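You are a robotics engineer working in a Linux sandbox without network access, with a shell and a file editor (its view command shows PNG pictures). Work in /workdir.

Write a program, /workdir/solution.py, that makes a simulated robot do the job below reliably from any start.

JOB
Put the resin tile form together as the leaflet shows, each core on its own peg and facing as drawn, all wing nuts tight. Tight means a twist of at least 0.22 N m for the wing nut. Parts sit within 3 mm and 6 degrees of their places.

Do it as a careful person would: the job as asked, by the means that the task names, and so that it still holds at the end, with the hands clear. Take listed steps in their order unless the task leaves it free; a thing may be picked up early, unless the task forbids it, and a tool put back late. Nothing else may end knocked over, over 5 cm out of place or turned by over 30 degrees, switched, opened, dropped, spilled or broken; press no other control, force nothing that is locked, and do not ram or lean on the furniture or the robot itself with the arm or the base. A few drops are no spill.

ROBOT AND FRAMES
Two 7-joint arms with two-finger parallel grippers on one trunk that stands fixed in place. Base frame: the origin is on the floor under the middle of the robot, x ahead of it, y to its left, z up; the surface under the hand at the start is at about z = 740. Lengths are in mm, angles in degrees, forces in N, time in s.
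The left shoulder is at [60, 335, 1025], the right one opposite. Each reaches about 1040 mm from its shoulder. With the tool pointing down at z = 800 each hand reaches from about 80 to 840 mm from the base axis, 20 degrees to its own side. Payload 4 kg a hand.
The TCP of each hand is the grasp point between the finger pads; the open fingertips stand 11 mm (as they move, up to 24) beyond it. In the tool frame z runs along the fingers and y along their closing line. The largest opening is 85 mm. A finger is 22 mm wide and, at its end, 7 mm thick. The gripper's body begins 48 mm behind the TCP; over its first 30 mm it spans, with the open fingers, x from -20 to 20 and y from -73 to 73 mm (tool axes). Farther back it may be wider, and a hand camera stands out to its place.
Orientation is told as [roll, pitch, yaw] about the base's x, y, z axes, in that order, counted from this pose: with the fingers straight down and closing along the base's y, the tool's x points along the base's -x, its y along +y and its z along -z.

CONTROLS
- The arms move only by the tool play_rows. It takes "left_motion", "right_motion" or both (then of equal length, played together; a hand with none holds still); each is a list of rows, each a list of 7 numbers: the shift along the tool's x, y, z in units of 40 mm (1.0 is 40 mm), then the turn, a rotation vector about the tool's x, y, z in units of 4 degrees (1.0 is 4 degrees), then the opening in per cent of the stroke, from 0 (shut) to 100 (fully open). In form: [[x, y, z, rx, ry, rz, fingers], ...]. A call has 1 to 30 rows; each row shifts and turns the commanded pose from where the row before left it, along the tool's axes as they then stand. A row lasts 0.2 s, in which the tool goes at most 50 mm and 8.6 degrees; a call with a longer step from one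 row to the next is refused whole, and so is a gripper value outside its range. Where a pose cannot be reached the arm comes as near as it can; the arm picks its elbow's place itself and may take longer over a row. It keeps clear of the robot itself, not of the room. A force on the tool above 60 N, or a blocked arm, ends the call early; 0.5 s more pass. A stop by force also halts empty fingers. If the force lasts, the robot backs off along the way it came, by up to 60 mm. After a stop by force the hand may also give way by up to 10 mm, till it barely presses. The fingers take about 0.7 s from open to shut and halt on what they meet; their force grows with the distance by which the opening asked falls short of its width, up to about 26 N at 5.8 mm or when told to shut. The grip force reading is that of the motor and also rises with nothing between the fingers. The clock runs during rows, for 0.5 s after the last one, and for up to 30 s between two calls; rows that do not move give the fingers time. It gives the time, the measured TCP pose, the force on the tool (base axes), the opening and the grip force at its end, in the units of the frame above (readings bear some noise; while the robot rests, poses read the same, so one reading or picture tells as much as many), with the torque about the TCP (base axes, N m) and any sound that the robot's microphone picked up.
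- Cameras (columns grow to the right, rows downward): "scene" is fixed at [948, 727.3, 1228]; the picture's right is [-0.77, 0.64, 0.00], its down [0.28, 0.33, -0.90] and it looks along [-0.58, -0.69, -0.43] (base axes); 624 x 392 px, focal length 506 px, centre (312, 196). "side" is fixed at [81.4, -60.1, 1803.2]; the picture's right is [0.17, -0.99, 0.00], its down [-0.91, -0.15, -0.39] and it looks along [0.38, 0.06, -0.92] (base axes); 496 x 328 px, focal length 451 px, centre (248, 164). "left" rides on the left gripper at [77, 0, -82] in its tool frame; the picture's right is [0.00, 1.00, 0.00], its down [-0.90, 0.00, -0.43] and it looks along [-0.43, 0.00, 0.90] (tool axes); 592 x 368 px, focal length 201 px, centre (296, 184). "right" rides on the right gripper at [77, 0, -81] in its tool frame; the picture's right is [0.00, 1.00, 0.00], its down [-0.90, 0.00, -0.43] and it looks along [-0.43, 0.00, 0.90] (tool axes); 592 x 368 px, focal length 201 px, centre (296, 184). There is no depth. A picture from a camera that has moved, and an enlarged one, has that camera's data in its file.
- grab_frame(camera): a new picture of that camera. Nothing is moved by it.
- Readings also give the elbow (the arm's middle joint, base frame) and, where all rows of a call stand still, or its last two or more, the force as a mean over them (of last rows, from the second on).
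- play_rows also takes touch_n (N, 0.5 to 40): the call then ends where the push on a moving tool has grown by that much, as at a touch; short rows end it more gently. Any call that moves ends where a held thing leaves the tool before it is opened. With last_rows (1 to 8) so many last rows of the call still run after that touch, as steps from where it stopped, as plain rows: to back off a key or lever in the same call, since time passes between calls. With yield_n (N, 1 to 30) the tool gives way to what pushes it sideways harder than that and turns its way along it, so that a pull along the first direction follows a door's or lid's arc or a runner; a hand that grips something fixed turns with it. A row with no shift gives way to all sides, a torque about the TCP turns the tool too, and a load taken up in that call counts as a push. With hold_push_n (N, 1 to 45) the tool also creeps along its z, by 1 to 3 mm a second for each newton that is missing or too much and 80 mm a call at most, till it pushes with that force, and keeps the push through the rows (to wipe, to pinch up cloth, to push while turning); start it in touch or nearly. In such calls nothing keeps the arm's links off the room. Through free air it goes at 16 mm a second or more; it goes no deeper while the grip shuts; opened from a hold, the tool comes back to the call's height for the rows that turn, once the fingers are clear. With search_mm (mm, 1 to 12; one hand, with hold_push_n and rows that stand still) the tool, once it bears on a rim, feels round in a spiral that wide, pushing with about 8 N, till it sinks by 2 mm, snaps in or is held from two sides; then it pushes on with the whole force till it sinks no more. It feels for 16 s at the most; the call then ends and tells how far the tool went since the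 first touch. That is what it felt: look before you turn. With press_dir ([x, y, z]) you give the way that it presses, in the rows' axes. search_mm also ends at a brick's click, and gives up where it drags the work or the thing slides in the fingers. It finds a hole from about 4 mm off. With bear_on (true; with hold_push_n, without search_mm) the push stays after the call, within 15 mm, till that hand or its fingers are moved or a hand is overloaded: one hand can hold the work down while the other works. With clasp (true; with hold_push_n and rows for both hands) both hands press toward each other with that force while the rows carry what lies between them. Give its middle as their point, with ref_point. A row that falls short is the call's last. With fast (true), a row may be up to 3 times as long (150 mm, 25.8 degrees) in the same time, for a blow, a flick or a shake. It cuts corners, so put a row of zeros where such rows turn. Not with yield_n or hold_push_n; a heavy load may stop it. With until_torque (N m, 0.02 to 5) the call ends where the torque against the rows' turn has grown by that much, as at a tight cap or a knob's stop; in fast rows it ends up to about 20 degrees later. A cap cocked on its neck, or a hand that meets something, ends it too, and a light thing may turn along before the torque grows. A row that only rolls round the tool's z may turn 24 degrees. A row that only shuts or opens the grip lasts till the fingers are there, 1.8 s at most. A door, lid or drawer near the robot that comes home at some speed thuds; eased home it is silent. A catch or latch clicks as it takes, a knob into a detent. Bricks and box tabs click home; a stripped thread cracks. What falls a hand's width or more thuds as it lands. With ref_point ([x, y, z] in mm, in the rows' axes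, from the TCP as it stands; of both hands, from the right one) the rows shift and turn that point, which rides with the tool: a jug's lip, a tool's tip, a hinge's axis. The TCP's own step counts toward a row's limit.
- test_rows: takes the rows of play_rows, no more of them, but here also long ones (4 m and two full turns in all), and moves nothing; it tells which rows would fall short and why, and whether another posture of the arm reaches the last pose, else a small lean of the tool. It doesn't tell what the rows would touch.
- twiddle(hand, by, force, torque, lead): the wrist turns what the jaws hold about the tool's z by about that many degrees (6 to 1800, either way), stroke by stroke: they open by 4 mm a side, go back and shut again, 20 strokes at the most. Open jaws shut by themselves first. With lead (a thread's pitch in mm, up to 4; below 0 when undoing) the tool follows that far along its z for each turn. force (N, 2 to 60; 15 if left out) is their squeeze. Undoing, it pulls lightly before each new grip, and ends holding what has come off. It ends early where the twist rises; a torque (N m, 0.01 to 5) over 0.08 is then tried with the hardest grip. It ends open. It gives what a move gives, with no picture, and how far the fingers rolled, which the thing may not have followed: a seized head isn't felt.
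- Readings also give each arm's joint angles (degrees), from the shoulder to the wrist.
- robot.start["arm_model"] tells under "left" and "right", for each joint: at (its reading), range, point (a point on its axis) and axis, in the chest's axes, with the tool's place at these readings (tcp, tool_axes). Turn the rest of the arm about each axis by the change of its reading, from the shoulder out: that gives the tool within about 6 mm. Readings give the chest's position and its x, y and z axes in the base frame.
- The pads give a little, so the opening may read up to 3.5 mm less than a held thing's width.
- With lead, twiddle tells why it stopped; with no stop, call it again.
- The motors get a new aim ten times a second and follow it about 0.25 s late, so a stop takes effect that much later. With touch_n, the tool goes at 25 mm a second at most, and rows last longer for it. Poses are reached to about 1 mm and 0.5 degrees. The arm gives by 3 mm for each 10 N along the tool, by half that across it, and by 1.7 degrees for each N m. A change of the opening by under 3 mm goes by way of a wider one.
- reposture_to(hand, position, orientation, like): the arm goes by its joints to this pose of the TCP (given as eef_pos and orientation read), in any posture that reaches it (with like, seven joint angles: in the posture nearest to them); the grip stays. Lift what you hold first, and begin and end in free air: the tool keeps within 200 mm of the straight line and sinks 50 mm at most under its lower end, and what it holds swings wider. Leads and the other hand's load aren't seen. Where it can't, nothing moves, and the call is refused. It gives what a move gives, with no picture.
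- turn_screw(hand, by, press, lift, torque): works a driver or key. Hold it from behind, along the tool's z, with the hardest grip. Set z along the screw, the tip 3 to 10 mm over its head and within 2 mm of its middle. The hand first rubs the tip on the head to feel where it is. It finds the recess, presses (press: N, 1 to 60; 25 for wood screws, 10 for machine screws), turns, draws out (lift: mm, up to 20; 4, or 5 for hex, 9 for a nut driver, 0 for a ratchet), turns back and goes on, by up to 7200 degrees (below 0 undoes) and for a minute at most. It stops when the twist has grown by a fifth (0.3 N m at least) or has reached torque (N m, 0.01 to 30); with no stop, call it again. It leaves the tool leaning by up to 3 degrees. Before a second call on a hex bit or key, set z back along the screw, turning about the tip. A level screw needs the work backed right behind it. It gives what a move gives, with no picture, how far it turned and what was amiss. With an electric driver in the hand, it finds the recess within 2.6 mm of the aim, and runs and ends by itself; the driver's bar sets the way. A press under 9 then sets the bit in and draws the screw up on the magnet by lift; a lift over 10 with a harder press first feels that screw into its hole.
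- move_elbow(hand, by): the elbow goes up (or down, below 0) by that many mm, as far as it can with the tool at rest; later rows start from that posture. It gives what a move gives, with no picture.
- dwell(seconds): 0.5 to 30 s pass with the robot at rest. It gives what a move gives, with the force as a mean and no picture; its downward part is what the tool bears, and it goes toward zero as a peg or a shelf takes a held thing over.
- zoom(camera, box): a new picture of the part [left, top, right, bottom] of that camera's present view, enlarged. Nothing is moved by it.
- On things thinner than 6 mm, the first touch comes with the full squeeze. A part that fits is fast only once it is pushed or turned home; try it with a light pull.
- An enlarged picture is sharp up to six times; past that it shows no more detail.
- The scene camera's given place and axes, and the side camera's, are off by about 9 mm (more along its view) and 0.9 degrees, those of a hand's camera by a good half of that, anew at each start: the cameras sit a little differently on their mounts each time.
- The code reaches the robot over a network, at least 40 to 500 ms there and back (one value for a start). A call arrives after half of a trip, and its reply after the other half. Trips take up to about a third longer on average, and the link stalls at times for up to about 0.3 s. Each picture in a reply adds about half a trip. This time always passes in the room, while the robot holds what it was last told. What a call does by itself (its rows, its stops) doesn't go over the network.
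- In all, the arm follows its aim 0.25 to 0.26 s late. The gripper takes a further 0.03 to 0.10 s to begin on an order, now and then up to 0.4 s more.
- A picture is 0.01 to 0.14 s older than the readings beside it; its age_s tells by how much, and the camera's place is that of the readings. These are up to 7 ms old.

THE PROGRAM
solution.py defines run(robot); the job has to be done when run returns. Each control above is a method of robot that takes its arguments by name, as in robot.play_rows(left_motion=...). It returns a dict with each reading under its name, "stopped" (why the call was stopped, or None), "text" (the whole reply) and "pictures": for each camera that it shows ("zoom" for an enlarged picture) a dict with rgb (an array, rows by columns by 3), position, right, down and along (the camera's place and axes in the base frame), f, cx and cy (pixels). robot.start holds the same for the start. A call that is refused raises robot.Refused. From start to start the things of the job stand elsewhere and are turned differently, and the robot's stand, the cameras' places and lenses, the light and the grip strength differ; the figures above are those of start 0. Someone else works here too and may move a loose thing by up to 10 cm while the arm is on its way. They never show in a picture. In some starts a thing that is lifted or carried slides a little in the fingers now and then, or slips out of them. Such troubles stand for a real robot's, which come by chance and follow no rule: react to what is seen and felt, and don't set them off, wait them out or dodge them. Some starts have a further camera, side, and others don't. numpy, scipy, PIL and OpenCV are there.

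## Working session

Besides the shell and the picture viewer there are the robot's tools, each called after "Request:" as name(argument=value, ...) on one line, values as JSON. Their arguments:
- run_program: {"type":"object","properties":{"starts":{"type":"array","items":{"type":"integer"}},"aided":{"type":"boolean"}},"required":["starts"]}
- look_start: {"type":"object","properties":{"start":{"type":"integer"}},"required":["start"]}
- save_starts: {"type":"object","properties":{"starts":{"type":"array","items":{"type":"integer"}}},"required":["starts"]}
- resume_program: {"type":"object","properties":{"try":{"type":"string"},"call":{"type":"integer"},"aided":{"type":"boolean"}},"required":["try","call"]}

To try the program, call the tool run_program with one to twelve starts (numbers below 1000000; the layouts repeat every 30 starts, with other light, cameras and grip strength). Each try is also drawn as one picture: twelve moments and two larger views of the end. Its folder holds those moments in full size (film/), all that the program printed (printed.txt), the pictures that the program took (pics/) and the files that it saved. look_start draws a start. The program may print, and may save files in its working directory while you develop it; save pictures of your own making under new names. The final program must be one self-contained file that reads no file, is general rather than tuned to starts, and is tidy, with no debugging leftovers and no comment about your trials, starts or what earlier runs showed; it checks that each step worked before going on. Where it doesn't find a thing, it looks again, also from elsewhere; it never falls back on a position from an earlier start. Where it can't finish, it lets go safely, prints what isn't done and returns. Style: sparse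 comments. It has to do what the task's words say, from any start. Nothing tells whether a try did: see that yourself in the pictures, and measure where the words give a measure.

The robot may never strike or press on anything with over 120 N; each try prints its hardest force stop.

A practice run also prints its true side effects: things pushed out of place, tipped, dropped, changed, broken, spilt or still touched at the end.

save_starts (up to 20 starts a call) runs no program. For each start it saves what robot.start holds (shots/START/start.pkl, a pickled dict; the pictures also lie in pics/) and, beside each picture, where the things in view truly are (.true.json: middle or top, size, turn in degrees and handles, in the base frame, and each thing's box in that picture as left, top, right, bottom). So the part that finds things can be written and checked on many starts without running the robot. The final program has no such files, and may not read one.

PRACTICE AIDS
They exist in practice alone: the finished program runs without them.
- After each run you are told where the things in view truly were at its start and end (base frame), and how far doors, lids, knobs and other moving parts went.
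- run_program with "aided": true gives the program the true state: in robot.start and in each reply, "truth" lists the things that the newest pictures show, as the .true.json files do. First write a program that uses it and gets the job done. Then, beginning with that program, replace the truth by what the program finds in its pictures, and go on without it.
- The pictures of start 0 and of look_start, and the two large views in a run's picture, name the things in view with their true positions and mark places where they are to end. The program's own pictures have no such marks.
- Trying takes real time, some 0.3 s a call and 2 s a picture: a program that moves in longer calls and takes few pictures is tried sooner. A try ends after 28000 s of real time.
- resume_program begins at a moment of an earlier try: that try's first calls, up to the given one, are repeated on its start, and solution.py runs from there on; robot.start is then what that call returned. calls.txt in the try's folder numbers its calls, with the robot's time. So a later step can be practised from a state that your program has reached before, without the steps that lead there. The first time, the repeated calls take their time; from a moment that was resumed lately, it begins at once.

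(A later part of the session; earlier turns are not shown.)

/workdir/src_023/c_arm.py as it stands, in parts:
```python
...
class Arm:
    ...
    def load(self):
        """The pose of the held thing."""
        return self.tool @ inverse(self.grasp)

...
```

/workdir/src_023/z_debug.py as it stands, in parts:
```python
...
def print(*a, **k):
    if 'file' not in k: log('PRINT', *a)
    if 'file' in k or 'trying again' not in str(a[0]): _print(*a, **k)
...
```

```bash
cd /workdir; cat src/c_arm.py src/z_debug.py; cat tmp/dbg6.py; cat tmp/x_hard.py; cat tmp/lg.sh
```

```text
# ---------------------------------------------------------------- arms

def camera_pose(picture):
    u, _, v = np.linalg.svd(np.array([picture['right'], picture['down'], picture['along']]).T)
    return pose(picture['position'], u @ v)


class Arm:
    def __init__(self, robot, name):
        self.robot, self.name, self.reading = robot, name, robot.start
        self.side = 1 if name == 'left' else -1
        self.aim, self.opening = self.tool, 85.0
        self.held = self.grasp = self.span = None
        model = robot.start['arm_model'][name]
        joints = np.array(model['point']) + robot.start['chest position']
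        self.chain = np.array(model['at']), joints, unit(model['axis']), self.tool
        self.ranges = np.transpose(model['range'])
        self.shoulder = joints[1]
        self.upper = np.linalg.norm(joints[3] - joints[1])
        self.fore = np.linalg.norm(joints[5] - joints[3])
        self.hand = np.linalg.norm(np.array(model['tcp']) - model['point'][5])
        self.lens = robot.start['pictures'][name]
        self.mount = inverse(self.tool) @ camera_pose(self.lens)
        self.mount_error = np.eye(4)
        self.limit = 560
        self.home = pose([380, self.side * 480, 1030], tool_turn(ORIGIN, self.side * 90))

    def read(self, key):
        return np.array(self.reading[f'{self.name}_{key}'], float)

    @property
    def tool(self):
        R = Rotation.from_euler('xyz', self.read('orientation'), degrees=True).as_matrix()
        return pose(self.read('eef_pos'), R @ DOWN)

    @property
    def width(self):
        return float(self.read('grip_width'))

    @property
    def twist(self):
        return self.side * self.read('joint angles')[6]

    @property
    def torque(self):
        return self.read('wrist_torque')[2]

    def links(self, angles):
        """The tool's pose and the joints' places and axes at these joint angles."""
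        rest, places, axes, tool = self.chain
        T, lines = np.eye(4), []
        for place, axis, R in zip(places, axes, turn(axes * (angles - rest)[:, None])):
            lines.append((apply(T, place), T[:3, :3] @ axis))
            T = T @ pose(place - R @ place, R)
        return T @ tool, *np.transpose(lines, (1, 0, 2))

    def swivel(self, angles):
        """How far the elbow is swung from its highest place."""
        _, shoulder, _, elbow, _, wrist, _ = self.links(angles)[1]
        return angle(np.cross(wrist - shoulder, elbow - shoulder), np.cross(wrist - shoulder, Z))

    def forecast(self, poses):
        """The joint angles at each of these poses; the robot moves its joints as little as it can."""
        angles = self.read('joint angles')
        for goal in poses:
            for _ in range(2):
                tool, places, axes = self.links(angles)
                jacobian = np.vstack([np.cross(axes, tool[:3, 3] - places).T / 1000, axes.T])
                miss = np.append(np.degrees(goal[:3, 3] - tool[:3, 3]) / 1000, turn_vector(goal[:3, :3] @ tool[:3, :3].T))
                free = np.ones(7)
                for _ in range(2):
                    J = jacobian * free
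                    wanted = angles + J.T @ np.linalg.solve(J @ J.T + 1e-4 * np.eye(6), miss)
                    free = wanted == np.clip(wanted, *self.ranges)
                angles = np.clip(wanted, *self.ranges)
            yield angles

    def at_ease(self, poses, strict):
        """The first of the poses, as long as the elbow stays in the work space.

        If strict, it must also stay up, and the wrist must not flip over.
        """
        farthest = max(self.limit + 50, self.side * self.read('elbow')[1] + 15)
        widest = max(50, self.swivel(self.read('joint angles')) + 5) if strict else np.inf
        for count, angles in enumerate(self.forecast(poses)):
            if self.side * self.links(angles)[1][3, 1] > farthest or self.swivel(angles) > widest:
                return poses[:count]
            if strict and (angles[5] < 6 or abs(angles[4]) > 130):
                return poses[:0]
        return poses

    def raise_elbow(self, tolerated):
        if self.swivel(self.read('joint angles')) > tolerated:
            before = self.swivel(self.read('joint angles')), self.tool  #dbg
            self.reading = self.robot.move_elbow(hand=self.name, by=350)
            log('raised elbow', self.name, before[0], self.swivel(self.read('joint angles')), apart(before[1], self.tool), apart(self.aim, self.tool), self.reading['stopped'], self.reading['text'][:100], v=2)  #dbg
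            self.follow(self.reading['stopped'])

    @property
    def wound(self):
        """Whether the shoulder is turned so far round that it nears its stop."""
        turned, raised = self.read('joint angles')[:2]
        return abs(turned) > (90 if raised < 0 else 140)

    def unwind(self):
        """Takes the plain posture; the hand must be at home, where that hardly moves it."""
        with contextlib.suppress(self.robot.Refused):
            before = self.read('joint angles')  #dbg
            self.reading = self.robot.reposture_to(hand=self.name, position=self.home[:3, 3].tolist(),
                                                   orientation=[0, 0, 90 * self.side], like=[-20, 8, 0, 101, 0, 71, 110])
            log('unwound', self.name, before, self.read('joint angles'), apart(self.tool, self.home), self.reading['stopped'])  #dbg
            self.take_bearings()

    def posture(self, tools):
        """Wrist place, spare reach, wrist bend, twist and droop at tool poses, with the elbow up and out."""
        x, y, z, p = np.moveaxis(tools[..., :3, :], -1, 0)
        wrist = p - self.hand * z
        length, e = np.linalg.norm(wrist - self.shoulder, axis=-1), unit(wrist - self.shoulder)
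        spare = np.minimum(self.upper + self.fore - length, length - 270)
        d = np.minimum(length, self.upper + self.fore - 0.1)[..., None]
        along = (self.upper ** 2 - self.fore ** 2 + d ** 2) / (2 * d)
        up = unit(Z - e * e[..., 2:])
        up = unit(up - 0.47 * self.side * np.cross(e, up))
        forearm = e * (d - along) - up * np.sqrt(np.maximum(self.upper ** 2 - along ** 2, 0))
        twist = np.degrees(np.arctan2(-(forearm * y).sum(-1), (forearm * x).sum(-1)))
        return wrist, spare, angle(forearm, z), twist, 90 - angle(np.cross(forearm, np.cross(e, up)), z)

    def strain(self, tools):
        """A cost for nearness to the arm's limits; infinite out of reach."""
        wrist, spare, bend, twist, droop = self.posture(tools)
        reached = ((spare > 5) & (bend > 22) & (bend < 113) & (np.abs(twist) < 160) & (droop > -5)
                   & ((wrist[..., 0] > 240) | (wrist[..., 2] > 1010)) & (self.side * wrist[..., 1] > -240)
                   & (self.side * wrist[..., 1] < self.limit) & (self.side * tools[..., 1, 3] < self.limit))
        excesses = 30 - spare, np.abs(twist) - 135, 40 - bend, bend - 103, 15 - droop
        return np.where(reached, sum(np.maximum(excess, 0) / 15 for excess in excesses), np.inf)

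    def reach(self, tools):
        """The strain of getting to tool poses from above."""
        return np.maximum(self.strain(tools), self.strain(shifted(tools, 110 * Z)))

    def route(self, goals, step, spin):
        """Poses from the present aim through the goals, turning the way that keeps the wrist in its range."""
        poses, twist = [self.aim], self.twist
        for goal in goals:
            (lean0, yaw0), (lean1, yaw1) = lean_and_yaw(poses[-1][:3, :3]), lean_and_yaw(goal[:3, :3])
            yaw = wrap(yaw1 - yaw0)
            if apart(poses[-1], goal)[1] > 10:
                wanted = twist - self.posture(goal)[3]
                yaw = wanted + wrap(yaw - wanted)
            twist -= yaw
            start, shift = poses[-1][:3, 3], goal[:3, 3] - poses[-1][:3, 3]
            count = int(max(np.linalg.norm(shift) / step, (abs(yaw) + np.linalg.norm(lean1 - lean0)) / spin)) + 1
            poses += [pose(start + s * shift, tool_turn(lean0 + s * (lean1 - lean0), yaw0 + s * yaw))
                      for s in np.arange(1, count + 1) / count]
        return np.array(poses)

    def row(self, shift=ORIGIN, spin=ORIGIN):
        return [float(v) for v in (*shift / 40, *spin / 4, min(self.opening / 0.85, 100))]

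    def rows(self, poses):
        return [self.row(T[:3, 3], turn_vector(T[:3, :3])) for T in inverse(poses[:-1]) @ poses[1:]]

    def play(self, rows, **options):
        """Returns whether a touch, a twist or a search cut the rows short; any other stop is trouble."""
        for first in range(0, len(rows), 30):
            batch = rows[first:first + 30]
            self.reading = self.robot.play_rows(**{f'{self.name}_motion': batch}, **options)
            for row in np.array(batch):
                self.aim = self.aim @ pose(40 * row[:3], turn(4 * row[3:6]))
            stopped = self.reading['stopped']
            self.follow(stopped or 'hold_push_n' in options)
            if stopped and ('left the tool' in stopped or not {'touch_n', 'until_torque', 'hold_push_n'} & set(options)):
                raise Trouble(stopped)
            if stopped:
                return True
        return False

    def follow(self, cut_short):
        """Keeps the aim in step with the robot's own, which is not told."""
        distance, turned = apart(self.aim, self.tool)
        if (distance > 7 or turned > 1.2) and not cut_short: log('resync', self.name, P(inverse(self.aim) @ self.tool), v=2)  #dbg
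        if turned > 1.2 or 'now the measured one' in self.reading['text']:
            self.aim = self.tool
        elif distance > 7 or cut_short:
            self.aim = pose(self.tool[:3, 3], self.aim[:3, :3])

    def can_follow(self, poses):
        rows = self.rows(poses[np.unique(np.linspace(0, len(poses) - 1, 25).round().astype(int))])
        try:
            text = self.robot.test_rows(**{f'{self.name}_motion': rows})['text']
            self.last = text  #dbg
            if 'every row is in reach' not in text: log('unreachable', P(poses[-1]), np.round(self.posture(poses[-1])[1:]), text[-230:], v=2)  #dbg
            return 'every row is in reach' in text
        except self.robot.Refused:
            return False

    def go(self, *goals, step=30, spin=8, **options):
        return self.play(self.rows(self.route(goals, step, spin)) + [self.row()], **options)

    def take_bearings(self):
        log('bearings', P(inverse(self.aim) @ self.tool), v=2)  #dbg
        self.aim = self.tool

    def feel(self, goal, way, far, near, force):
        """Passes through the poses that lie these distances from the goal; returns whether it touched anything.

        It takes its bearings between the far and the near ones, as a slow move ends truer than a fast one.
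        """
        def through(distances):
            return self.play(self.rows(np.array([self.aim, *shifted(goal, np.outer(distances, way))])), touch_n=force)
        if through(far):
            return True
        self.take_bearings()
        return through(near)

    def withdraw(self, distance):
        self.go(self.aim @ pose(-distance * Z), step=12)

    def lift(self, height):
        """Raises what is held; returns whether it came freely."""
        return not self.go(shifted(self.aim, height * Z), step=5, touch_n=12)

    def feel_for_hole(self):
        self.play([self.row()] * 3, hold_push_n=8, search_mm=3, press_dir=[float(v) for v in -self.tool[2, :3]])

    def spin(self, point, by, step, **options):
        """Turns about the upright line through a point."""
        turns = pose(R=turn(np.outer(np.linspace(0, by, int(abs(by) / step) + 2), Z)))
        return self.play(self.rows(pose(point) @ turns @ pose(-point) @ self.aim), **options)

    def screw(self, by, step, **options):
        """Turns clockwise about the tool's axis and follows a thread down."""
        count = int(by / step) + 1
        return self.play([self.row(by / count / 360 * THREAD * Z, by / count * Z)] * count, **options)

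    def grip(self, opening):
        self.opening = opening
        self.play([self.row()])

    @property
    def load(self):
        """The pose of the held thing."""
        return self.tool @ inverse(self.grasp)

    @property
    def boxes(self):
        return gripper_boxes(max(self.opening, self.width), 1)

    def lowest(self, tools):
        """The height of the lowest point of the gripper and of what it holds."""
        points = [box_corners(*box) for box in self.boxes]
        points += [apply(inverse(self.grasp), self.held.shape.corners)] if self.held else []
        return (tools[..., 2, :3] @ np.vstack(points).T).min(-1) + tools[..., 2, 3]

    def pixels(self, tools, points):
        to_camera = inverse(tools @ self.mount @ self.mount_error)[..., None, :3, :]
        q = (to_camera[..., :3] @ points[..., None])[..., 0] + to_camera[..., 3]
        return q[..., :2] / np.maximum(q[..., 2:], 1) * self.lens['f'] + [self.lens['cx'], self.lens['cy']]

    def framing(self, tools, points):
        """A cost for how small the points show; infinite if they are cut off or lie behind the fingers."""
        size = np.array(self.lens['rgb'].shape[1::-1])
        finger_row = self.pixels(np.eye(4), np.array([[11.0, 0, 13]]))[0, 1]
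        uv = self.pixels(tools, points)
        free = ((uv > 0) & (uv < [size[0], min(finger_row, size[1])])).all((-1, -2))
        span = np.ptp(uv, axis=-2) / size
        return np.where(free, np.log(span.max(-1) / span.min(-1)), np.inf)

    def picture(self, points):
        """An enlarged picture that takes in the points."""
        size = np.array(self.lens['rgb'].shape[1::-1])
        uv = np.clip(self.pixels(self.tool, points), 0, size)
        half = size / 2 * np.clip((np.ptp(uv, axis=0) / size).max(), 1 / 6, 1)
        middle = np.clip((uv.min(0) + uv.max(0)) / 2, half, size - half)
        box = [float(v) for v in (*(middle - half), *(middle + half))]
        return View(self.robot.zoom(camera=self.name, box=box)['pictures']['zoom'], self)

    def pictures(self, shape, T, margin):
        """Pictures of a shape at about this pose, of a long one in two halves."""
        low, high = shape.bounds + [[-margin], [margin]]
        halves = [(low, high)] if shape.radius < 100 else [(low, high * [0.1, 1, 1]), (low * [0.1, 1, 1], high)]
        return [self.picture(apply(T, box_corners(*half))) for half in halves]

# ---- debug
import os, pickle, time, sys
LEVEL_V = 2
CLOCK = {'t': 0.0, 'n': 0, 'truth': [], 'pics': 0, 't0': time.time(), 'calls': 0}
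np.set_printoptions(precision=2, suppress=True, linewidth=250)
LOGF = open('log.txt', 'w')
NAMES = {'floor liner': LINER, 'grooved wall': WALL, 'clamp bar': BAR, 'divider': DIVIDER, 'wing nut': NUT, 'red triangle core': TRIANGLE, 'green round core': ROUND, 'yellow diamond core': DIAMOND, 'blue cross core': CROSS}
def fmt(a):
    if isinstance(a, (float, np.floating)): return f'{a:.2f}'
    if isinstance(a, (tuple, list)): return '(' + ' '.join(fmt(x) for x in a) + ')'
    if isinstance(a, np.ndarray): return '[' + ' '.join(fmt(x) for x in a) + ']' if a.ndim else fmt(float(a))
    return str(a)
def V3(v, d=1): return '[' + ' '.join(f'{x:.{d}f}' for x in v) + ']'
def P(T):
    R = T[:3, :3]
    if R[2, 2] < -0.3:
        lean, yaw = lean_and_yaw(R); return f'{V3(T[:3, 3])}v{V3(lean[:2], 0)}{yaw:.0f}'
    lean = swing(Z, R[:, 2]); L = turn(-lean) @ R
    return f'{V3(T[:3, 3])}^{V3(lean[:2])}{np.degrees(np.arctan2(L[1, 0], L[0, 0])):.1f}'
def D(tool, A, B):
    R = tool[:3, :3]; return V3(R.T @ (B[:3, 3] - A[:3, 3])) + V3(R.T @ turn_vector(B[:3, :3] @ A[:3, :3].T))
def F(arm): return 'F' + V3(arm.read('ft_force')) + 'T' + V3(arm.read('wrist_torque'), 2)
def truth(thing, tool=None):
    ts = [t for t in CLOCK['truth'] if NAMES.get(t['name']) is thing.shape]
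    if not ts: return ''
    t = min(ts, key=lambda t: np.linalg.norm(t['centre'] - thing.centre)); d = t['centre'] - thing.centre
    return f"true{V3(d if tool is None else tool[:3, :3].T @ d)}y{t['yaw']:.0f}t{t['tilt']}"
def overlay(view, things, others):
    im = view.rgb.copy()
    for k, t in enumerate(things):
        for v, e in in_sight(t.shape, t.T, [view], others):
            m = view.match(e, t.T[None]); uv = view.project(apply(t.T, e[:, 0]))
            for p, w, c in zip(uv, m.weight[0], m.credit(0.5)[0]):
                if w > 0: cv2.circle(im, tuple(int(x) for x in np.rint(p)), 1, ((0, 255, 255) if c > 0.5 else (255, 0, 255)) if k == 0 else (255, 255, 0), -1 if k == 0 else 1)
    return im
def pack(v): return dict(jpg=cv2.imencode('.png', v.rgb)[1], f=v.f, middle=v.middle, tool=v.tool, arm=v.arm.name, mount=v.arm.mount, error=v.arm.mount_error, w=v.fingers.shape.bounds[1, 1])
def log(*a, v=1, pic=None, **k):
    if v > 5: return
    tag = ''
    if pic and pic[0]:
        CLOCK['n'] += 1; tag = f" #{CLOCK['n']}"
        ims = [overlay(view, pic[1], pic[2] if len(pic) > 2 else ()) for view in pic[0][:4]]
        cv2.imwrite(f"d{CLOCK['n']:03d}.jpg", np.hstack(ims)[..., ::-1], [1, 88])
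        if KEEP: pickle.dump(dict(what=a[0], views=[pack(x) for x in pic[0]], things=[(t.shape.name, t.T) for t in pic[1]], others=[(t.shape.name, t.T) for t in (pic[2] if len(pic) > 2 else ())], truth=CLOCK['truth']), open(f"d{CLOCK['n']:03d}.pkl", 'wb'))
    print(f"{CLOCK['t']:.0f} {'  ' * (v - 1)}" + ' '.join(fmt(x) for x in a) + tag, file=LOGF, flush=True)
def keep(name, views, bench):
    CLOCK['n'] += 1
    pickle.dump(dict(views=[pack(x) for x in views], others=[(t.shape.name, t.T) for t in bench.things], truth=CLOCK['start']), open(f"{name}{CLOCK['n']:03d}.pkl", 'wb'))
_print = print
def print(*a, **k):
    if 'file' not in k: log('PRINT', *a)
    if 'file' in k or 'trying again' not in str(a[0]): _print(*a, **k)
class Spy:
    def __init__(s, robot):
        s.r, s.start, s.Refused = robot, robot.start, robot.Refused; CLOCK['start'] = robot.start.get('truth', [])
    def __getattr__(s, name):
        def call(**k):
            t0 = time.time(); r = getattr(s.r, name)(**k); CLOCK['calls'] += 1; CLOCK[name] = CLOCK.get(name, 0) + time.time() - t0
            if 't' in r: CLOCK['t'] = r['t']
            if CLOCK['t'] > 4300 or time.time() - CLOCK['t0'] > 8000: raise RuntimeError('time cap')
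            if r.get('truth'): CLOCK['truth'] = r['truth']
            if r.get('stopped'): log('stop', f"call {CLOCK['calls']}", r['stopped'][:170], v=2)
            for key in r:
                if 'sound' in key or 'heard' in key or 'microphone' in key: log('SOUND', r[key])
            return r
        return call
KEEP = True
_run = run
def run(robot):
    import traceback
    try: MAIN(Spy(robot))
    except Exception:
        log(traceback.format_exc()); _print(traceback.format_exc()[-900:])
    log('END real', time.time() - CLOCK['t0'], 'calls', CLOCK['calls'], 'cpu', time.process_time(), 'rss', __import__('resource').getrusage(0).ru_maxrss // 1024, {k: round(CLOCK.get(k, 0)) for k in ('play_rows', 'test_rows', 'zoom')})
MAIN = _run
exec(open('/workdir/tmp/vh.py').read())
for run,lay,n in (('020_start93',3,99),('020_start93',3,113),('020_start97',7,None)):
    if n is None:
        L=open(f'/workdir/runs/{run}/log.txt').read().splitlines()
        k=[i for i,l in enumerate(L) if 'did not close' in l][0]
        n=int([l for l in L[:k] if 'located wing' in l][-1].split('#')[-1])
    d=pickle.load(open(f'/workdir/runs/{run}/d{n:03d}.pkl','rb'))
    b=bench(d)
    robot=types.SimpleNamespace(start=pickle.load(open(f'/workdir/shots/{lay}/start.pkl','rb')))
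    b.arms=[Arm(robot,'left'),Arm(robot,'right')]; b.shunned=[]
    for a in b.arms: a.limit=a.side*b.board.centre[1]+650
    t=Thing(NUT,d['things'][0][1]); b.things.append(t)
    _print(run,P(inverse(b.board.T)@t.T))
    for k in range(3):
        t0=time.time(); p=b.planner(t).plan(b.goals(t,pose([-36,-117,53]))[0])
        _print(' ',p.arm.name,round(p.cost,2),p.choice,P(p.grasp),p.width,P(t.T@p.grasp@p.slant),P(p.slant),round(time.time()-t0,1))
        b.shunned.append(t.T@p.grasp@p.slant)

def MAIN(robot):
    A = Assembly(robot)
    cores = A.set_up()
    def tilt(t): return angle(t.shape.symmetries[:, 2], t.T[2, :3]).min()
    hard = [t for t in A.things if t.shape in PARTS and t.shape is not NUT and tilt(t) > (20 if t.shape is BAR else 30)]
    for t in hard:
        A.shunned.clear()
        for attempt in range(6):
            log('===== right', t.shape.name, attempt)
            try:
                A.recover(); A.inspect(t)
                if tilt(t) < 4: log('RIGHTED', t.shape.name); break
                plan = A.planner(t).plan(pose([5000, 0, 0])[None])
                if not plan.arm: A.drag(t); continue
                log('plan', plan.arm.name, plan.cost, 'grasp', P(plan.grasp), plan.width, 'tool', P(t.T @ plan.grasp @ plan.slant), P(plan.slant))
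                A.pick(t, plan); arm = plan.arm
                if nearest_rest(t.shape, plan.target)[1] > 10 and (t.shape is WALL or t.moves > 1): arm = A.hand_over(arm)
                A.put_down(arm)
            except Trouble as e:
                log('TROUBLE', e)
                if t not in A.things: break
    for t in A.loose(NUT):
        if tilt(t) > 15: t.moves, t.score = 0.01, 0.9
    count = max(1, sum(tilt(t) > 15 for t in A.loose(NUT)))
    try:
        for x, y in (STUDS[::-1] if len(hard) % 2 else STUDS)[:count]:
            A.install(NUT, pose([x, y, NUT_SEAT]), 13)
    except Trouble as e: print('Stopped', e)
    A.clear()
#!/bin/bash
# usage: lg.sh run_dir from to [width] [maxlines]
awk -v a=$2 -v b=$3 '$1>=a && $1<=b' runs/$1/log.txt | grep -vE "elbow|resync| travel|candidate|settle|  unreach| slow |stroke [0-9]|force on the tool changed|torque grew|bearings|  locate " | cut -c1-${4:-170} | head -${5:-70}
```

```bash
cd /workdir; grep -nE "=====|drag|located clamp|found clamp|PRINT" runs/023_start118/log.txt | grep -E "clamp|drag" | cut -c1-200 | head -24; ls shots | tr '\n' ' '; python - <<'E'
import json,glob
f=glob.glob('/workdir/shots/28/pics/*true.json'); print(f)
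for x in f:
    d=json.load(open(x))
    for t in (d if isinstance(d,list) else d.get('things',d)):
        if 'bar' in str(t.get('name','')): print(x[-20:],t)
E
```

```text
140:172 found clamp bar [427.6 426.4 743.5]^[1.1 -1.6]126.8 0.85 629.86
142:172 found clamp bar [620.3 381.5 750.9]v[-45 1]179 0.58 435.91
927:1668 ===== clamp bar [0.00 117.00 39.00] 0
936:1685 located clamp bar [620.0 382.8 751.5]v[-46 1]179 0.83 moved (1.46 0.84) true[1.0 -1.8 -0.5]y89t46 #99
937:1685 drag [620.0 382.8 787.0]v[0 0]180 [10.42 59.09 0.00] 0.07
946:1717 dragged [631.3 439.0 763.6]v[-0 -0]180 F[-1.3 -2.5 6.3]T[-0.05 0.02 0.03]
947:1719 ===== clamp bar [0.00 117.00 39.00] 1
956:1728 NOT located clamp bar 14 0.00 #100
963:1741 located clamp bar [619.4 386.2 754.4]^[105.0 -0.0]0.3 0.60 moved (56.89 28.79) true[1.6 -5.2 -3.4]y90t44 #101
970:1753 located clamp bar [619.7 382.5 750.7]v[-45 0]180 0.78 moved (5.15 30.09) true[1.3 -1.5 0.3]y90t44 #102
977:1764 located clamp bar [620.0 382.6 751.2]v[-45 0]180 0.79 moved (0.56 0.05) true[1.0 -1.6 -0.2]y90t44 #103
978:1764 drag [620.0 382.6 786.5]v[0 -0]180 [38.57 45.96 0.00] 0.31
983:1785 dragged [657.3 427.1 763.8]v[-0 0]180 F[-2.2 -2.9 6.1]T[-0.02 0.05 0.02]
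984:1786 ===== clamp bar [0.00 117.00 39.00] 2
993:1795 NOT located clamp bar 14 0.13 #104
1000:1809 located clamp bar [619.9 386.3 754.8]^[103.6 -0.6]-0.3 0.63 moved (57.44 31.39) true[1.1 -5.3 -3.8]y90t45 #105
1007:1822 located clamp bar [620.3 382.4 751.1]v[-46 0]180 0.82 moved (5.40 30.24) true[0.7 -1.4 -0.1]y90t45 #106
1014:1833 located clamp bar [620.3 382.4 751.1]v[-46 0]180 0.80 moved (0.07 0.04) true[0.7 -1.4 -0.1]y90t45 #107
1015:1833 drag [620.3 382.4 786.5]v[0 0]180 [10.42 59.09 0.00] 0.30
1020:1853 dragged [631.3 438.9 763.8]v[-0 -0]180 F[-0.8 -2.8 6.1]T[-0.07 0.05 0.01]
1021:1855 ===== clamp bar [0.00 117.00 39.00] 3
1030:1864 NOT located clamp bar 14 0.04 #108
1037:1877 located clamp bar [619.8 386.2 754.9]^[103.3 -0.7]-0.7 0.67 moved (56.51 30.62) true[1.2 -5.2 -3.9]y90t45 #109
1044:1889 located clamp bar [620.0 382.4 751.1]v[-46 0]180 0.81 moved (5.39 30.84) true[1.0 -1.4 -0.1]y90t45 #110
0 1 10 11 12 13 14 15 16 17 18 19 2 20 21 22 23 24 25 26 27 28 29 3 4 5 6 7 8 9 ['/workdir/shots/28/pics/000_side.true.json', '/workdir/shots/28/pics/000_scene.true.json', '/workdir/shots/28/pics/000_right.true.json', '/workdir/shots/28/pics/000_left.true.json']
s/000_side.true.json {'name': 'clamp bar', 'centre': [428.0, 425.0, 745.0], 'size': [22.0, 100.0, 10.0], 'yaw': -143.0, 'tilt': 0, 'foot_top_z': [740.0, 750.0], 'box': [343, 95, 350, 111]}
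s/000_side.true.json {'name': 'clamp bar', 'centre': [621.0, 381.0, 751.0], 'size': [22.0, 100.0, 10.0], 'yaw': 89.0, 'tilt': 46, 'foot_top_z': [740.0, 763.0], 'box': [374, 119, 405, 134]}
/000_scene.true.json {'name': 'clamp bar', 'centre': [428.0, 425.0, 745.0], 'size': [22.0, 100.0, 10.0], 'yaw': -143.0, 'tilt': 0, 'foot_top_z': [740.0, 750.0], 'box': [184, 306, 209, 361]}
/000_scene.true.json {'name': 'clamp bar', 'centre': [621.0, 381.0, 751.0], 'size': [22.0, 100.0, 10.0], 'yaw': 89.0, 'tilt': 46, 'foot_top_z': [740.0, 763.0], 'box': [91, 259, 147, 290]}
/000_right.true.json {'name': 'clamp bar', 'centre': [428.0, 425.0, 745.0], 'size': [22.0, 100.0, 10.0], 'yaw': -143.0, 'tilt': 0, 'foot_top_z': [740.0, 750.0]}
/000_right.true.json {'name': 'clamp bar', 'centre': [621.0, 381.0, 751.0], 'size': [22.0, 100.0, 10.0], 'yaw': 89.0, 'tilt': 46, 'foot_top_z': [740.0, 763.0]}
s/000_left.true.json {'name': 'clamp bar', 'centre': [428.0, 425.0, 745.0], 'size': [22.0, 100.0, 10.0], 'yaw': -143.0, 'tilt': 0, 'foot_top_z': [740.0, 750.0], 'box': [409, 102, 465, 143]}
s/000_left.true.json {'name': 'clamp bar', 'centre': [621.0, 381.0, 751.0], 'size': [22.0, 100.0, 10.0], 'yaw': 89.0, 'tilt': 46, 'foot_top_z': [740.0, 763.0], 'box': [388, 188, 403, 223]}
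```

View /workdir/runs/023_start118/d099.jpg

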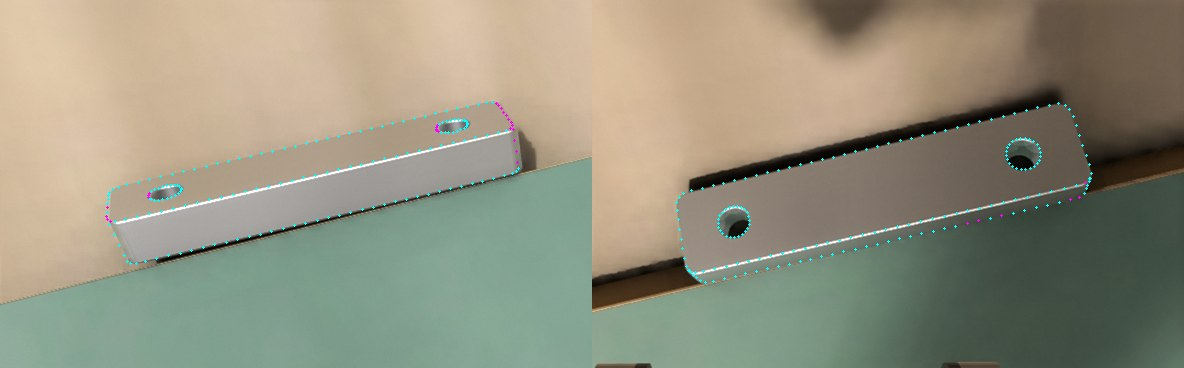

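```bash
cd /workdir; for f in runs/0{18,19,20,21,22,23}*/log.txt; do n=$(grep -c " drag " $f); if [ $n -gt 0 ] && [ $f != runs/023_start118/log.txt ]; then echo $f $n; grep -B12 -A22 " drag " $f | grep -E "located|drag|=====" | cut -c1-150 | head -8; fi; done 2>/dev/null | head -70
```

```text
runs/020_start94/log.txt 1
1595 ===== clamp bar [0.00 117.00 39.00] 0
1611 located clamp bar [668.6 335.7 744.5]^[0.0 0.0]94.6 0.75 moved (1.19 2.23) true[-0.6 -0.7 0.5]y5t0 #102
1611 drag [668.6 335.7 773.6]v[-0 -0]180 [56.38 -20.52 0.00] 0.72
1647 dragged [725.9 316.2 773.7]v[0 -0]180 F[-1.9 0.8 7.5]T[0.02 0.09 0.02]
1648 ===== clamp bar [0.00 117.00 39.00] 1
1657 located clamp bar [723.8 317.1 744.5]^[-0.0 -0.0]101.2 0.90 moved (2.23 6.64) true[-0.8 -0.1 0.5]y11t0 #103
runs/022_start102/log.txt 2
668 located divider [574.4 29.3 785.1]^[65.7 -0.1]179.4 0.55 moved (23.82 65.66) true[-12.4 19.7 5.9]y90t0 #41
676 located divider [574.2 31.3 779.5]v[-66 1]-0 0.67 moved (5.95 47.86) true[-12.2 17.7 11.5]y90t0 #42
676 drag [574.2 31.3 811.7]v[0 0]90 [-0.00 -12.00 0.00] 2.50
704 dragged [577.6 20.5 802.6]v[-0 -0]90 F[4.6 2.3 2.5]T[0.09 -0.02 -0.02]
705 ===== divider [0.34 50.77 21.00] 2
711 NOT located divider 14 0.43 #43
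729 located divider [572.9 68.3 783.9]v[68 -1]-0 0.60 moved (23.98 69.35) true[-10.9 -19.3 7.1]y90t0 #45
736 located divider [573.3 67.8 780.0]v[62 -1]-0 0.75 moved (3.95 5.40) true[-11.3 -18.8 11.0]y90t0 #46
runs/023_start124/log.txt 1
1167 located clamp bar [668.4 335.3 744.4]^[0.0 0.0]94.8 0.90 moved (0.41 8.98) true[-0.4 -0.3 0.6]y5t0 #85
1167 drag [668.4 335.3 773.5]v[0 -0]180 [56.38 -20.52 0.00] 0.77
1198 dragged [728.1 314.6 773.6]v[0 -0]-180 F[-0.6 0.4 7.1]T[0.03 0.06 -0.01]
1200 ===== clamp bar [0.00 117.00 39.00] 1
1207 located clamp bar [725.9 315.5 744.4]^[-0.0 -0.0]94.3 0.89 moved (1.23 0.54) true[-0.9 -0.5 0.6]y4t0 #86
runs/023_start130/log.txt 9
1167 located wing nut [594.7 -120.9 762.5]v[16 -57]-74 0.80 moved (0.85 1.07) true[0.3 -1.1 -1.5]y106t121 #85
1174 located wing nut [594.8 -121.1 761.7]v[17 -57]-74 0.83 moved (0.83 0.79) true[0.2 -0.9 -0.7]y106t121 #86
1174 drag [594.8 -121.1 796.9]v[0 -0]135 [20.52 56.38 0.00] 0.00
1191 dragged [616.8 -68.6 779.0]v[-0 -0]135 F[-2.4 -6.1 6.6]T[-0.08 0.10 0.07]
1192 ===== wing nut [36.00 117.00 53.00] 2
1199 NOT located wing nut 14 0.16 #87
1217 located wing nut [594.9 -121.4 761.7]v[16 -57]-74 0.81 moved (0.73 0.58) true[0.1 -0.6 -0.7]y106t121 #89
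1224 located wing nut [594.8 -121.1 761.7]v[17 -57]-74 0.81 moved (0.31 0.08) true[0.2 -0.9 -0.7]y106t121 #90
runs/023_start149/log.txt 2
377 located liner [505.6 95.8 759.2]^[0.0 -0.0]87.9 0.91 moved (0.17 0.03) true[0.4 -0.8 -0.2]y-92t0 #15
391 located liner [505.5 95.8 759.2]^[0.0 -0.0]87.8 0.92 moved (0.10 0.02) true[0.5 -0.8 -0.2]y-92t0 #16
391 drag [505.5 95.8 787.1]v[0 0]15 [-59.09 10.42 0.00] 0.16
411 dragged [449.5 105.9 778.8]v[-0 -1]15 F[5.2 0.7 6.5]T[-0.01 -0.05 0.01]
412 ===== liner [0.00 0.00 4.00] 4
421 NOT located liner 14 0.10 #17
456 located liner [505.5 95.6 759.2]^[-0.0 0.0]87.9 0.91 moved (0.82 0.01) true[0.5 -0.6 -0.2]y-92t0 #19
467 located liner [505.7 95.9 759.2]^[-0.0 0.0]87.8 0.92 moved (0.33 0.02) true[0.3 -0.9 -0.2]y-92t0 #20
```

```bash
cd /workdir; grep -E "===== wing|PRINT" runs/023_start130/log.txt | cut -c1-150
```

```text
917 PRINT blue core: it seems to have been moved; trying again
1103 ===== wing nut [36.00 117.00 53.00] 0
1140 PRINT wing nut: stopped in row 11 (right hand): the held thing left the tool; the commanded pose is now the measured one; trying again
1140 ===== wing nut [36.00 117.00 53.00] 1
1192 ===== wing nut [36.00 117.00 53.00] 2
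1240 ===== wing nut [36.00 117.00 53.00] 3
1294 ===== wing nut [36.00 117.00 53.00] 4
1348 ===== wing nut [36.00 117.00 53.00] 5
1397 ===== wing nut [36.00 117.00 53.00] 6
1445 ===== wing nut [36.00 117.00 53.00] 7
1493 ===== wing nut [36.00 117.00 53.00] 8
1543 ===== wing nut [36.00 117.00 53.00] 9
1573 ===== wing nut [36.00 117.00 53.00] 10
1777 ===== wing nut [-36.00 117.00 53.00] 0
1987 ===== wing nut [36.00 -117.00 53.00] 0
2182 ===== wing nut [-36.00 -117.00 53.00] 0
2234 ===== wing nut [-36.00 -117.00 53.00] 1
2279 ===== wing nut [-36.00 -117.00 53.00] 2
2477 PRINT The form is put together and the wing nuts are tight.
```

```bash
cd /workdir; tmp/lg.sh 023_start130 1103 1200 190 30; echo; tmp/lg.sh 023_start130 1490 1620 170 30
```

```text
1103 form [0.3 -0.2 -0.0]^[-0.0 0.0]0.1 0.85 #80
1103  part [36.9 0.4 17.0]^[-0.0 0.0]90.1 0.87
1103  part [-36.5 0.9 17.0]^[-0.0 -0.0]-90.0 0.92
1103 ===== wing nut [36.00 117.00 53.00] 0
1112 located wing nut [676.3 -91.3 746.7]v[-10 -58]-100 0.82 moved (0.52 1.89) true[0.7 0.3 -0.7]y80t121 #81
1112 plan right 25.69 None grasp [0.0 19.3 -6.2]^[60.0 -0.0]90.0 33.60 tool [680.9 -92.1 766.4]v[0 1]170
1125 last look 0.75 (0.06 0.33) true[0.7 0.2 -0.7]y80t121 #82
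1132 gripped 33.50 33.60 [0.1 -0.4 -0.1]^[0.0 0.0]0.1 F[-0.7 0.4 -0.7]T[0.02 0.00 0.02]
1140   stop call 633 stopped in row 11 (right hand): the held thing left the tool; the commanded pose is now the measured one
1140 SOUND thud
1140 PRINT wing nut: stopped in row 11 (right hand): the held thing left the tool; the commanded pose is now the measured one; trying again
1140 ===== wing nut [36.00 117.00 53.00] 1
1146 NOT located wing nut 14 0.36 #83
1156 located wing nut [594.9 -121.1 761.7]v[17 -56]-73 0.53 moved (37.85 35.87) true[0.1 -0.9 -0.7]y106t121 #84
1167 located wing nut [594.7 -120.9 762.5]v[16 -57]-74 0.80 moved (0.85 1.07) true[0.3 -1.1 -1.5]y106t121 #85
1174 located wing nut [594.8 -121.1 761.7]v[17 -57]-74 0.83 moved (0.83 0.79) true[0.2 -0.9 -0.7]y106t121 #86
1174 drag [594.8 -121.1 796.9]v[0 -0]135 [20.52 56.38 0.00] 0.00
1191 dragged [616.8 -68.6 779.0]v[-0 -0]135 F[-2.4 -6.1 6.6]T[-0.08 0.10 0.07]
1192 ===== wing nut [36.00 117.00 53.00] 2
1199 NOT located wing nut 14 0.16 #87

1492 dragged [622.4 -72.7 778.8]v[-0 0]150 F[-2.8 -3.6 4.9]T[-0.12 0.05 0.04]
1493 ===== wing nut [36.00 117.00 53.00] 8
1500 NOT located wing nut 14 0.00 #111
1508 located wing nut [595.5 -120.0 761.7]v[24 -54]-66 0.63 moved (56.43 30.31) true[0.5 -1.0 -0.7]y113t121 #112
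1520 located wing nut [595.3 -120.4 761.7]v[23 -54]-67 0.83 moved (0.40 0.50) true[0.7 -0.6 -0.7]y113t121 #113
1528 located wing nut [595.7 -120.4 761.7]v[24 -54]-66 0.83 moved (0.31 0.23) true[0.3 -0.6 -0.7]y113t121 #114
1528 drag [595.7 -120.4 796.9]v[-0 -0]90 [28.19 10.26 0.00] 0.00
1542 dragged [623.9 -111.1 791.6]v[0 -0]90 F[0.7 1.4 0.9]T[-0.10 0.09 -0.04]
1543 ===== wing nut [36.00 117.00 53.00] 9
1549 located wing nut [610.6 -113.9 761.7]v[-24 54]-66 0.85 moved (13.77 118.00) true[0.4 -0.1 -0.7]y114t121 #115
1558 located wing nut [610.5 -113.7 761.7]v[-24 54]-66 0.87 moved (0.25 0.56) true[0.5 -0.3 -0.7]y114t121 #116
1558 drag [610.5 -113.7 796.9]v[-0 -0]120 [15.00 25.98 0.00] 0.00
1571 dragged [625.9 -86.7 791.4]v[-0 -0]120 F[1.8 1.0 4.1]T[0.01 -0.06 0.04]
1573 ===== wing nut [36.00 117.00 53.00] 10
1579 located wing nut [624.6 -97.4 764.7]^[-0.0 0.0]174.8 0.83 moved (10.23 129.82) true[0.4 -0.6 -0.7]y175t0 #117
1588 located wing nut [624.6 -97.8 764.7]^[-0.0 0.0]175.1 0.83 moved (0.35 0.28) true[0.4 -0.2 -0.7]y175t0 #118
1588 plan left 6.45 1 grasp [8.0 -0.0 18.4]v[0 0]-0 15.00 tool [616.6 -97.1 783.1]v[-0 0]175
1600 last look 0.79 (0.11 0.00) true[0.4 -0.1 -0.7]y175t0 #119
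1607 gripped 14.40 15.00 [0.1 0.2 -0.8]^[0.0 0.3]-0.2 F[0.5 0.5 -0.4]T[0.00 0.01 -0.04]
1614 in hand 14.40 0.84 [1.0 0.4 0.5][-0.0 -0.0 0.0] | slid 0.84 [1.6 0.4 -0.4][-0.0 0.2 0.0] true[1.4 0.5 0.9]y-90t0  #120
1614 goal 9 0.00 [546.3 157.2 843.1]v[0 0]-90
```

```bash
cd /workdir; tmp/lg.sh 023_start149 170 640 170 90
```

```text
208 located liner [591.4 415.8 766.2]^[0.0 -0.0]-180.0 0.96 moved (0.31 0.21) true[0.6 -0.8 -0.2]y0t0 #4
208 plan left 1.82 0 grasp [-0.0 0.0 19.1]v[0 -0]0 54 tool [591.4 415.8 785.3]v[0 -0]-180
216 last look 0.98 (0.08 0.04) true[0.6 -0.8 -0.2]y0t0 #5
225 gripped 54.00 54 [-0.7 -0.3 -0.3]^[-0.1 -0.0]0.1 F[0.8 0.6 0.1]T[-0.04 -0.04 -0.01]
233   stop call 123 stopped in row 28 (left hand): the held thing left the tool; the commanded pose is now the measured one
233 SOUND thud
233 PRINT liner: stopped in row 28 (left hand): the held thing left the tool; the commanded pose is now the measured one; trying again
233 ===== liner [0.00 0.00 4.00] 1
244 got there? 0.05 [-0.3 1.2 -4.3]^[4.6 -1.8]0.8 true[-112.4 -6.4 -10.9]y-92t0
254 NOT located liner 14 0.09 #6
266 located liner [497.0 95.5 759.2]^[-0.0 0.0]87.9 0.85 moved (102.81 2.03) true[1.0 -1.5 -0.2]y-92t0 #7
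277 located liner [497.5 95.3 759.2]^[-0.0 0.0]87.8 0.94 moved (0.56 0.05) true[0.5 -1.3 -0.2]y-92t0 #8
289 located liner [497.5 95.2 759.2]^[0.0 0.0]87.8 0.96 moved (0.08 0.01) true[0.5 -1.2 -0.2]y-92t0 #9
289 plan left 2.34 0 grasp [0.0 -0.0 20.6]v[0 0]-0 54 tool [497.5 95.2 779.8]v[0 0]88
298 last look 0.89 (0.13 0.01) true[0.5 -1.1 -0.2]y-92t0 #10
306   stop call 169 stopped in row 1 (left hand): the held thing left the tool; the commanded pose is now the measured one
306 PRINT liner: stopped in row 1 (left hand): the held thing left the tool; the commanded pose is now the measured one; trying again
306 ===== liner [0.00 0.00 4.00] 2
319 located liner [504.6 93.9 759.2]^[0.0 -0.0]87.6 0.96 moved (7.15 0.26) true[0.4 -0.9 -0.2]y-92t0 #11
319 plan left 6.94 0 grasp [-56.3 0.0 21.4]v[-0 -20]-0 54 tool [502.2 37.6 780.6]v[20 -1]88
328 last look 0.95 (0.07 0.01) true[0.3 -0.8 -0.2]y-92t0 #12
336 gripped 54.00 54 [0.3 -1.0 -1.0]^[0.0 -0.1]0.1 F[0.4 1.0 2.6]T[-0.21 0.02 0.01]
341   stop call 188 stopped in row 9 (left hand): the held thing left the tool; the commanded pose is now the measured one
341 PRINT liner: stopped in row 9 (left hand): the held thing left the tool; the commanded pose is now the measured one; trying again
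341 ===== liner [0.00 0.00 4.00] 3
351 NOT located liner 14 0.26 #13
364 located liner [505.5 95.9 759.2]^[-0.0 -0.0]87.9 0.83 moved (38.36 0.31) true[0.5 -0.9 -0.2]y-92t0 #14
377 located liner [505.6 95.8 759.2]^[0.0 -0.0]87.9 0.91 moved (0.17 0.03) true[0.4 -0.8 -0.2]y-92t0 #15
391 located liner [505.5 95.8 759.2]^[0.0 -0.0]87.8 0.92 moved (0.10 0.02) true[0.5 -0.8 -0.2]y-92t0 #16
391 drag [505.5 95.8 787.1]v[0 0]15 [-59.09 10.42 0.00] 0.16
411 dragged [449.5 105.9 778.8]v[-0 -1]15 F[5.2 0.7 6.5]T[-0.01 -0.05 0.01]
412 ===== liner [0.00 0.00 4.00] 4
421 NOT located liner 14 0.10 #17
442 located liner [504.7 95.9 759.2]^[-0.0 -0.0]87.9 0.81 moved (59.17 0.04) true[1.3 -0.9 -0.2]y-92t0 #18
456 located liner [505.5 95.6 759.2]^[-0.0 0.0]87.9 0.91 moved (0.82 0.01) true[0.5 -0.6 -0.2]y-92t0 #19
467 located liner [505.7 95.9 759.2]^[-0.0 0.0]87.8 0.92 moved (0.33 0.02) true[0.3 -0.9 -0.2]y-92t0 #20
467 drag [505.7 95.9 787.1]v[0 -0]15 [-59.09 10.42 0.00] 0.15
492 dragged [449.9 106.0 779.0]v[-0 -1]15 F[4.1 -0.2 4.6]T[-0.02 -0.06 -0.01]
494 ===== liner [0.00 0.00 4.00] 5
505 NOT located liner 14 0.11 #21
526 located liner [504.3 95.9 759.2]^[-0.0 -0.0]87.9 0.82 moved (58.60 0.02) true[0.7 -0.9 -0.2]y-92t0 #22
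540 located liner [505.0 95.9 759.2]^[-0.0 0.0]87.9 0.91 moved (0.75 0.02) true[-0.0 -0.9 -0.2]y-92t0 #23
552 located liner [505.0 95.9 759.2]^[-0.0 0.0]87.8 0.89 moved (0.08 0.01) true[0.0 -0.9 -0.2]y-92t0 #24
552 plan right 20.16 None grasp [-69.8 0.0 19.8]v[0 -50]180 54 tool [502.3 26.1 779.0]v[50 -2]-92
564 last look 0.96 (0.04 0.00) true[0.0 -0.8 -0.2]y-92t0 #25
572 gripped 54.10 54 [0.1 -0.3 -0.8]^[-0.1 0.0]0.2 F[-0.6 -0.1 -0.1]T[-0.03 -0.02 -0.01]
585 in hand 54.10 0.98 [-0.9 0.8 -0.6][-0.0 0.1 -0.1] | slid 0.98 [-0.9 0.8 -0.6][-0.0 0.1 -0.1] true[-1.0 1.0 -0.4]y-90t30  #26
585 put down [-120.0 0.0 41.7]^[-30.0 -0.0]90.0 [490.8 51.0 864.6]v[20 0]-90 4.51
595 lowered True at [-0.3 0.2 0.8]^[0.2 0.2]0.2 F[-0.2 -0.3 -0.1]T[0.09 -0.06 0.03]
598 ===== liner [0.00 0.00 4.00] 6
608 located liner [490.4 83.9 759.2]^[-0.0 0.0]90.1 0.97 moved (16.95 0.00) true[0.6 -0.9 -0.2]y-90t0 #27
623 located liner [490.4 83.7 759.2]^[-0.0 0.0]90.1 0.95 moved (0.15 0.04) true[0.6 -0.7 -0.2]y-90t0 #28
623 plan right 2.67 0 grasp [-3.6 0.0 20.5]v[0 -10]180 54 tool [490.4 80.1 779.7]v[10 0]-90
632 last look 0.97 (0.04 0.01) true[0.6 -0.7 -0.2]y-90t0 #29
```

View /workdir/runs/023_start130/d086.jpg

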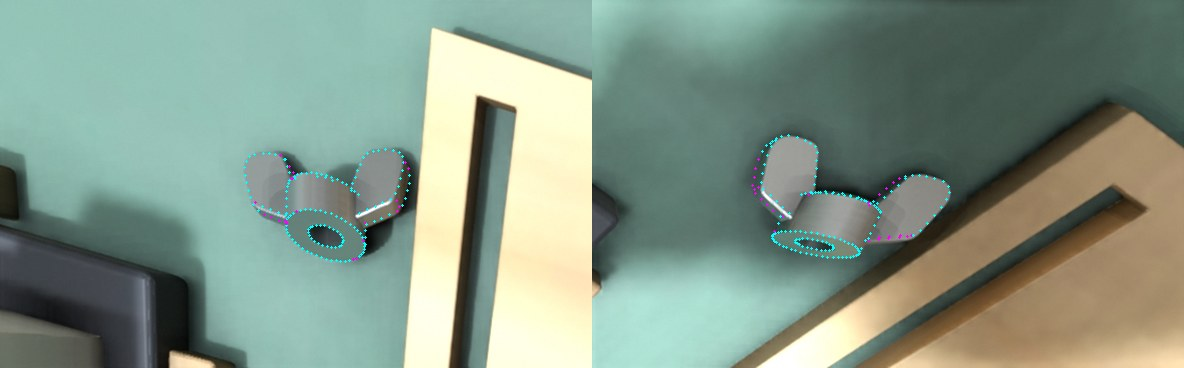

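```bash
cd /workdir; grep -E "PRINT" runs/023_start146/log.txt | cut -c1-130; grep -E "=====" runs/023_start146/log.txt | awk '$NF>0' | cut -c1-70; echo; grep -E "PRINT|===== red" runs/023_start118/log.txt | head -16| cut -c1-130; python - <<'E'
import json
d=json.load(open('/workdir/shots/28/pics/000_side.true.json'))
print(sorted({t['name'] for t in (d if isinstance(d,list) else d.get('things',d))}))
E
```

```text
391 PRINT divider: a divider is not where it was; trying again
1775 PRINT wing nut: stopped in row 1 (left hand): the held thing left the tool; the commanded pose is now the measured one; tryin
1845 PRINT wing nut: it seems to have been moved; trying again
2271 PRINT The form is put together and the wing nuts are tight.
391 ===== divider [0.00 100.00 21.00] 1
886 ===== red core [0.00 75.00 28.00] 1
1030 ===== green core [0.00 25.00 28.00] 1
1099 ===== green core [0.00 25.00 28.00] 2
1747 ===== wing nut [36.00 -117.00 53.00] 1
1775 ===== wing nut [36.00 -117.00 53.00] 2
1828 ===== wing nut [36.00 -117.00 53.00] 3
1845 ===== wing nut [36.00 -117.00 53.00] 4

721 ===== red core [0.00 75.00 28.00] 0
782 PRINT red core: stopped in row 8 (right hand): the held thing left the tool; the commanded pose is now the measured one; tryin
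782 ===== red core [0.00 75.00 28.00] 1
830 PRINT red core: stopped in row 23 (left hand): the held thing left the tool; the commanded pose is now the measured one; tryin
830 ===== red core [0.00 75.00 28.00] 2
922 ===== red core [0.00 75.00 28.00] 3
1098 PRINT red core: stopped in row 1 (left hand): the held thing left the tool; the commanded pose is now the measured one; tryin
1098 ===== red core [0.00 75.00 28.00] 4
1192 ===== red core [0.00 75.00 28.00] 5
1333 ===== red core [0.00 75.00 28.00] 6
1362 PRINT red core: stopped in row 17 (left hand): the held thing left the tool; the commanded pose is now the measured one; tryi
1362 ===== red core [0.00 75.00 28.00] 7
3042 PRINT Stopped: a clamp bar could not be put in its place
3046 PRINT Not done: 2 x clamp bar, 4 x wing nut.
['blue cross core', 'clamp bar', 'divider', 'floor liner', 'green round core', 'grooved wall', 'red triangle core', 'wing nut', 'yellow diamond core']
```

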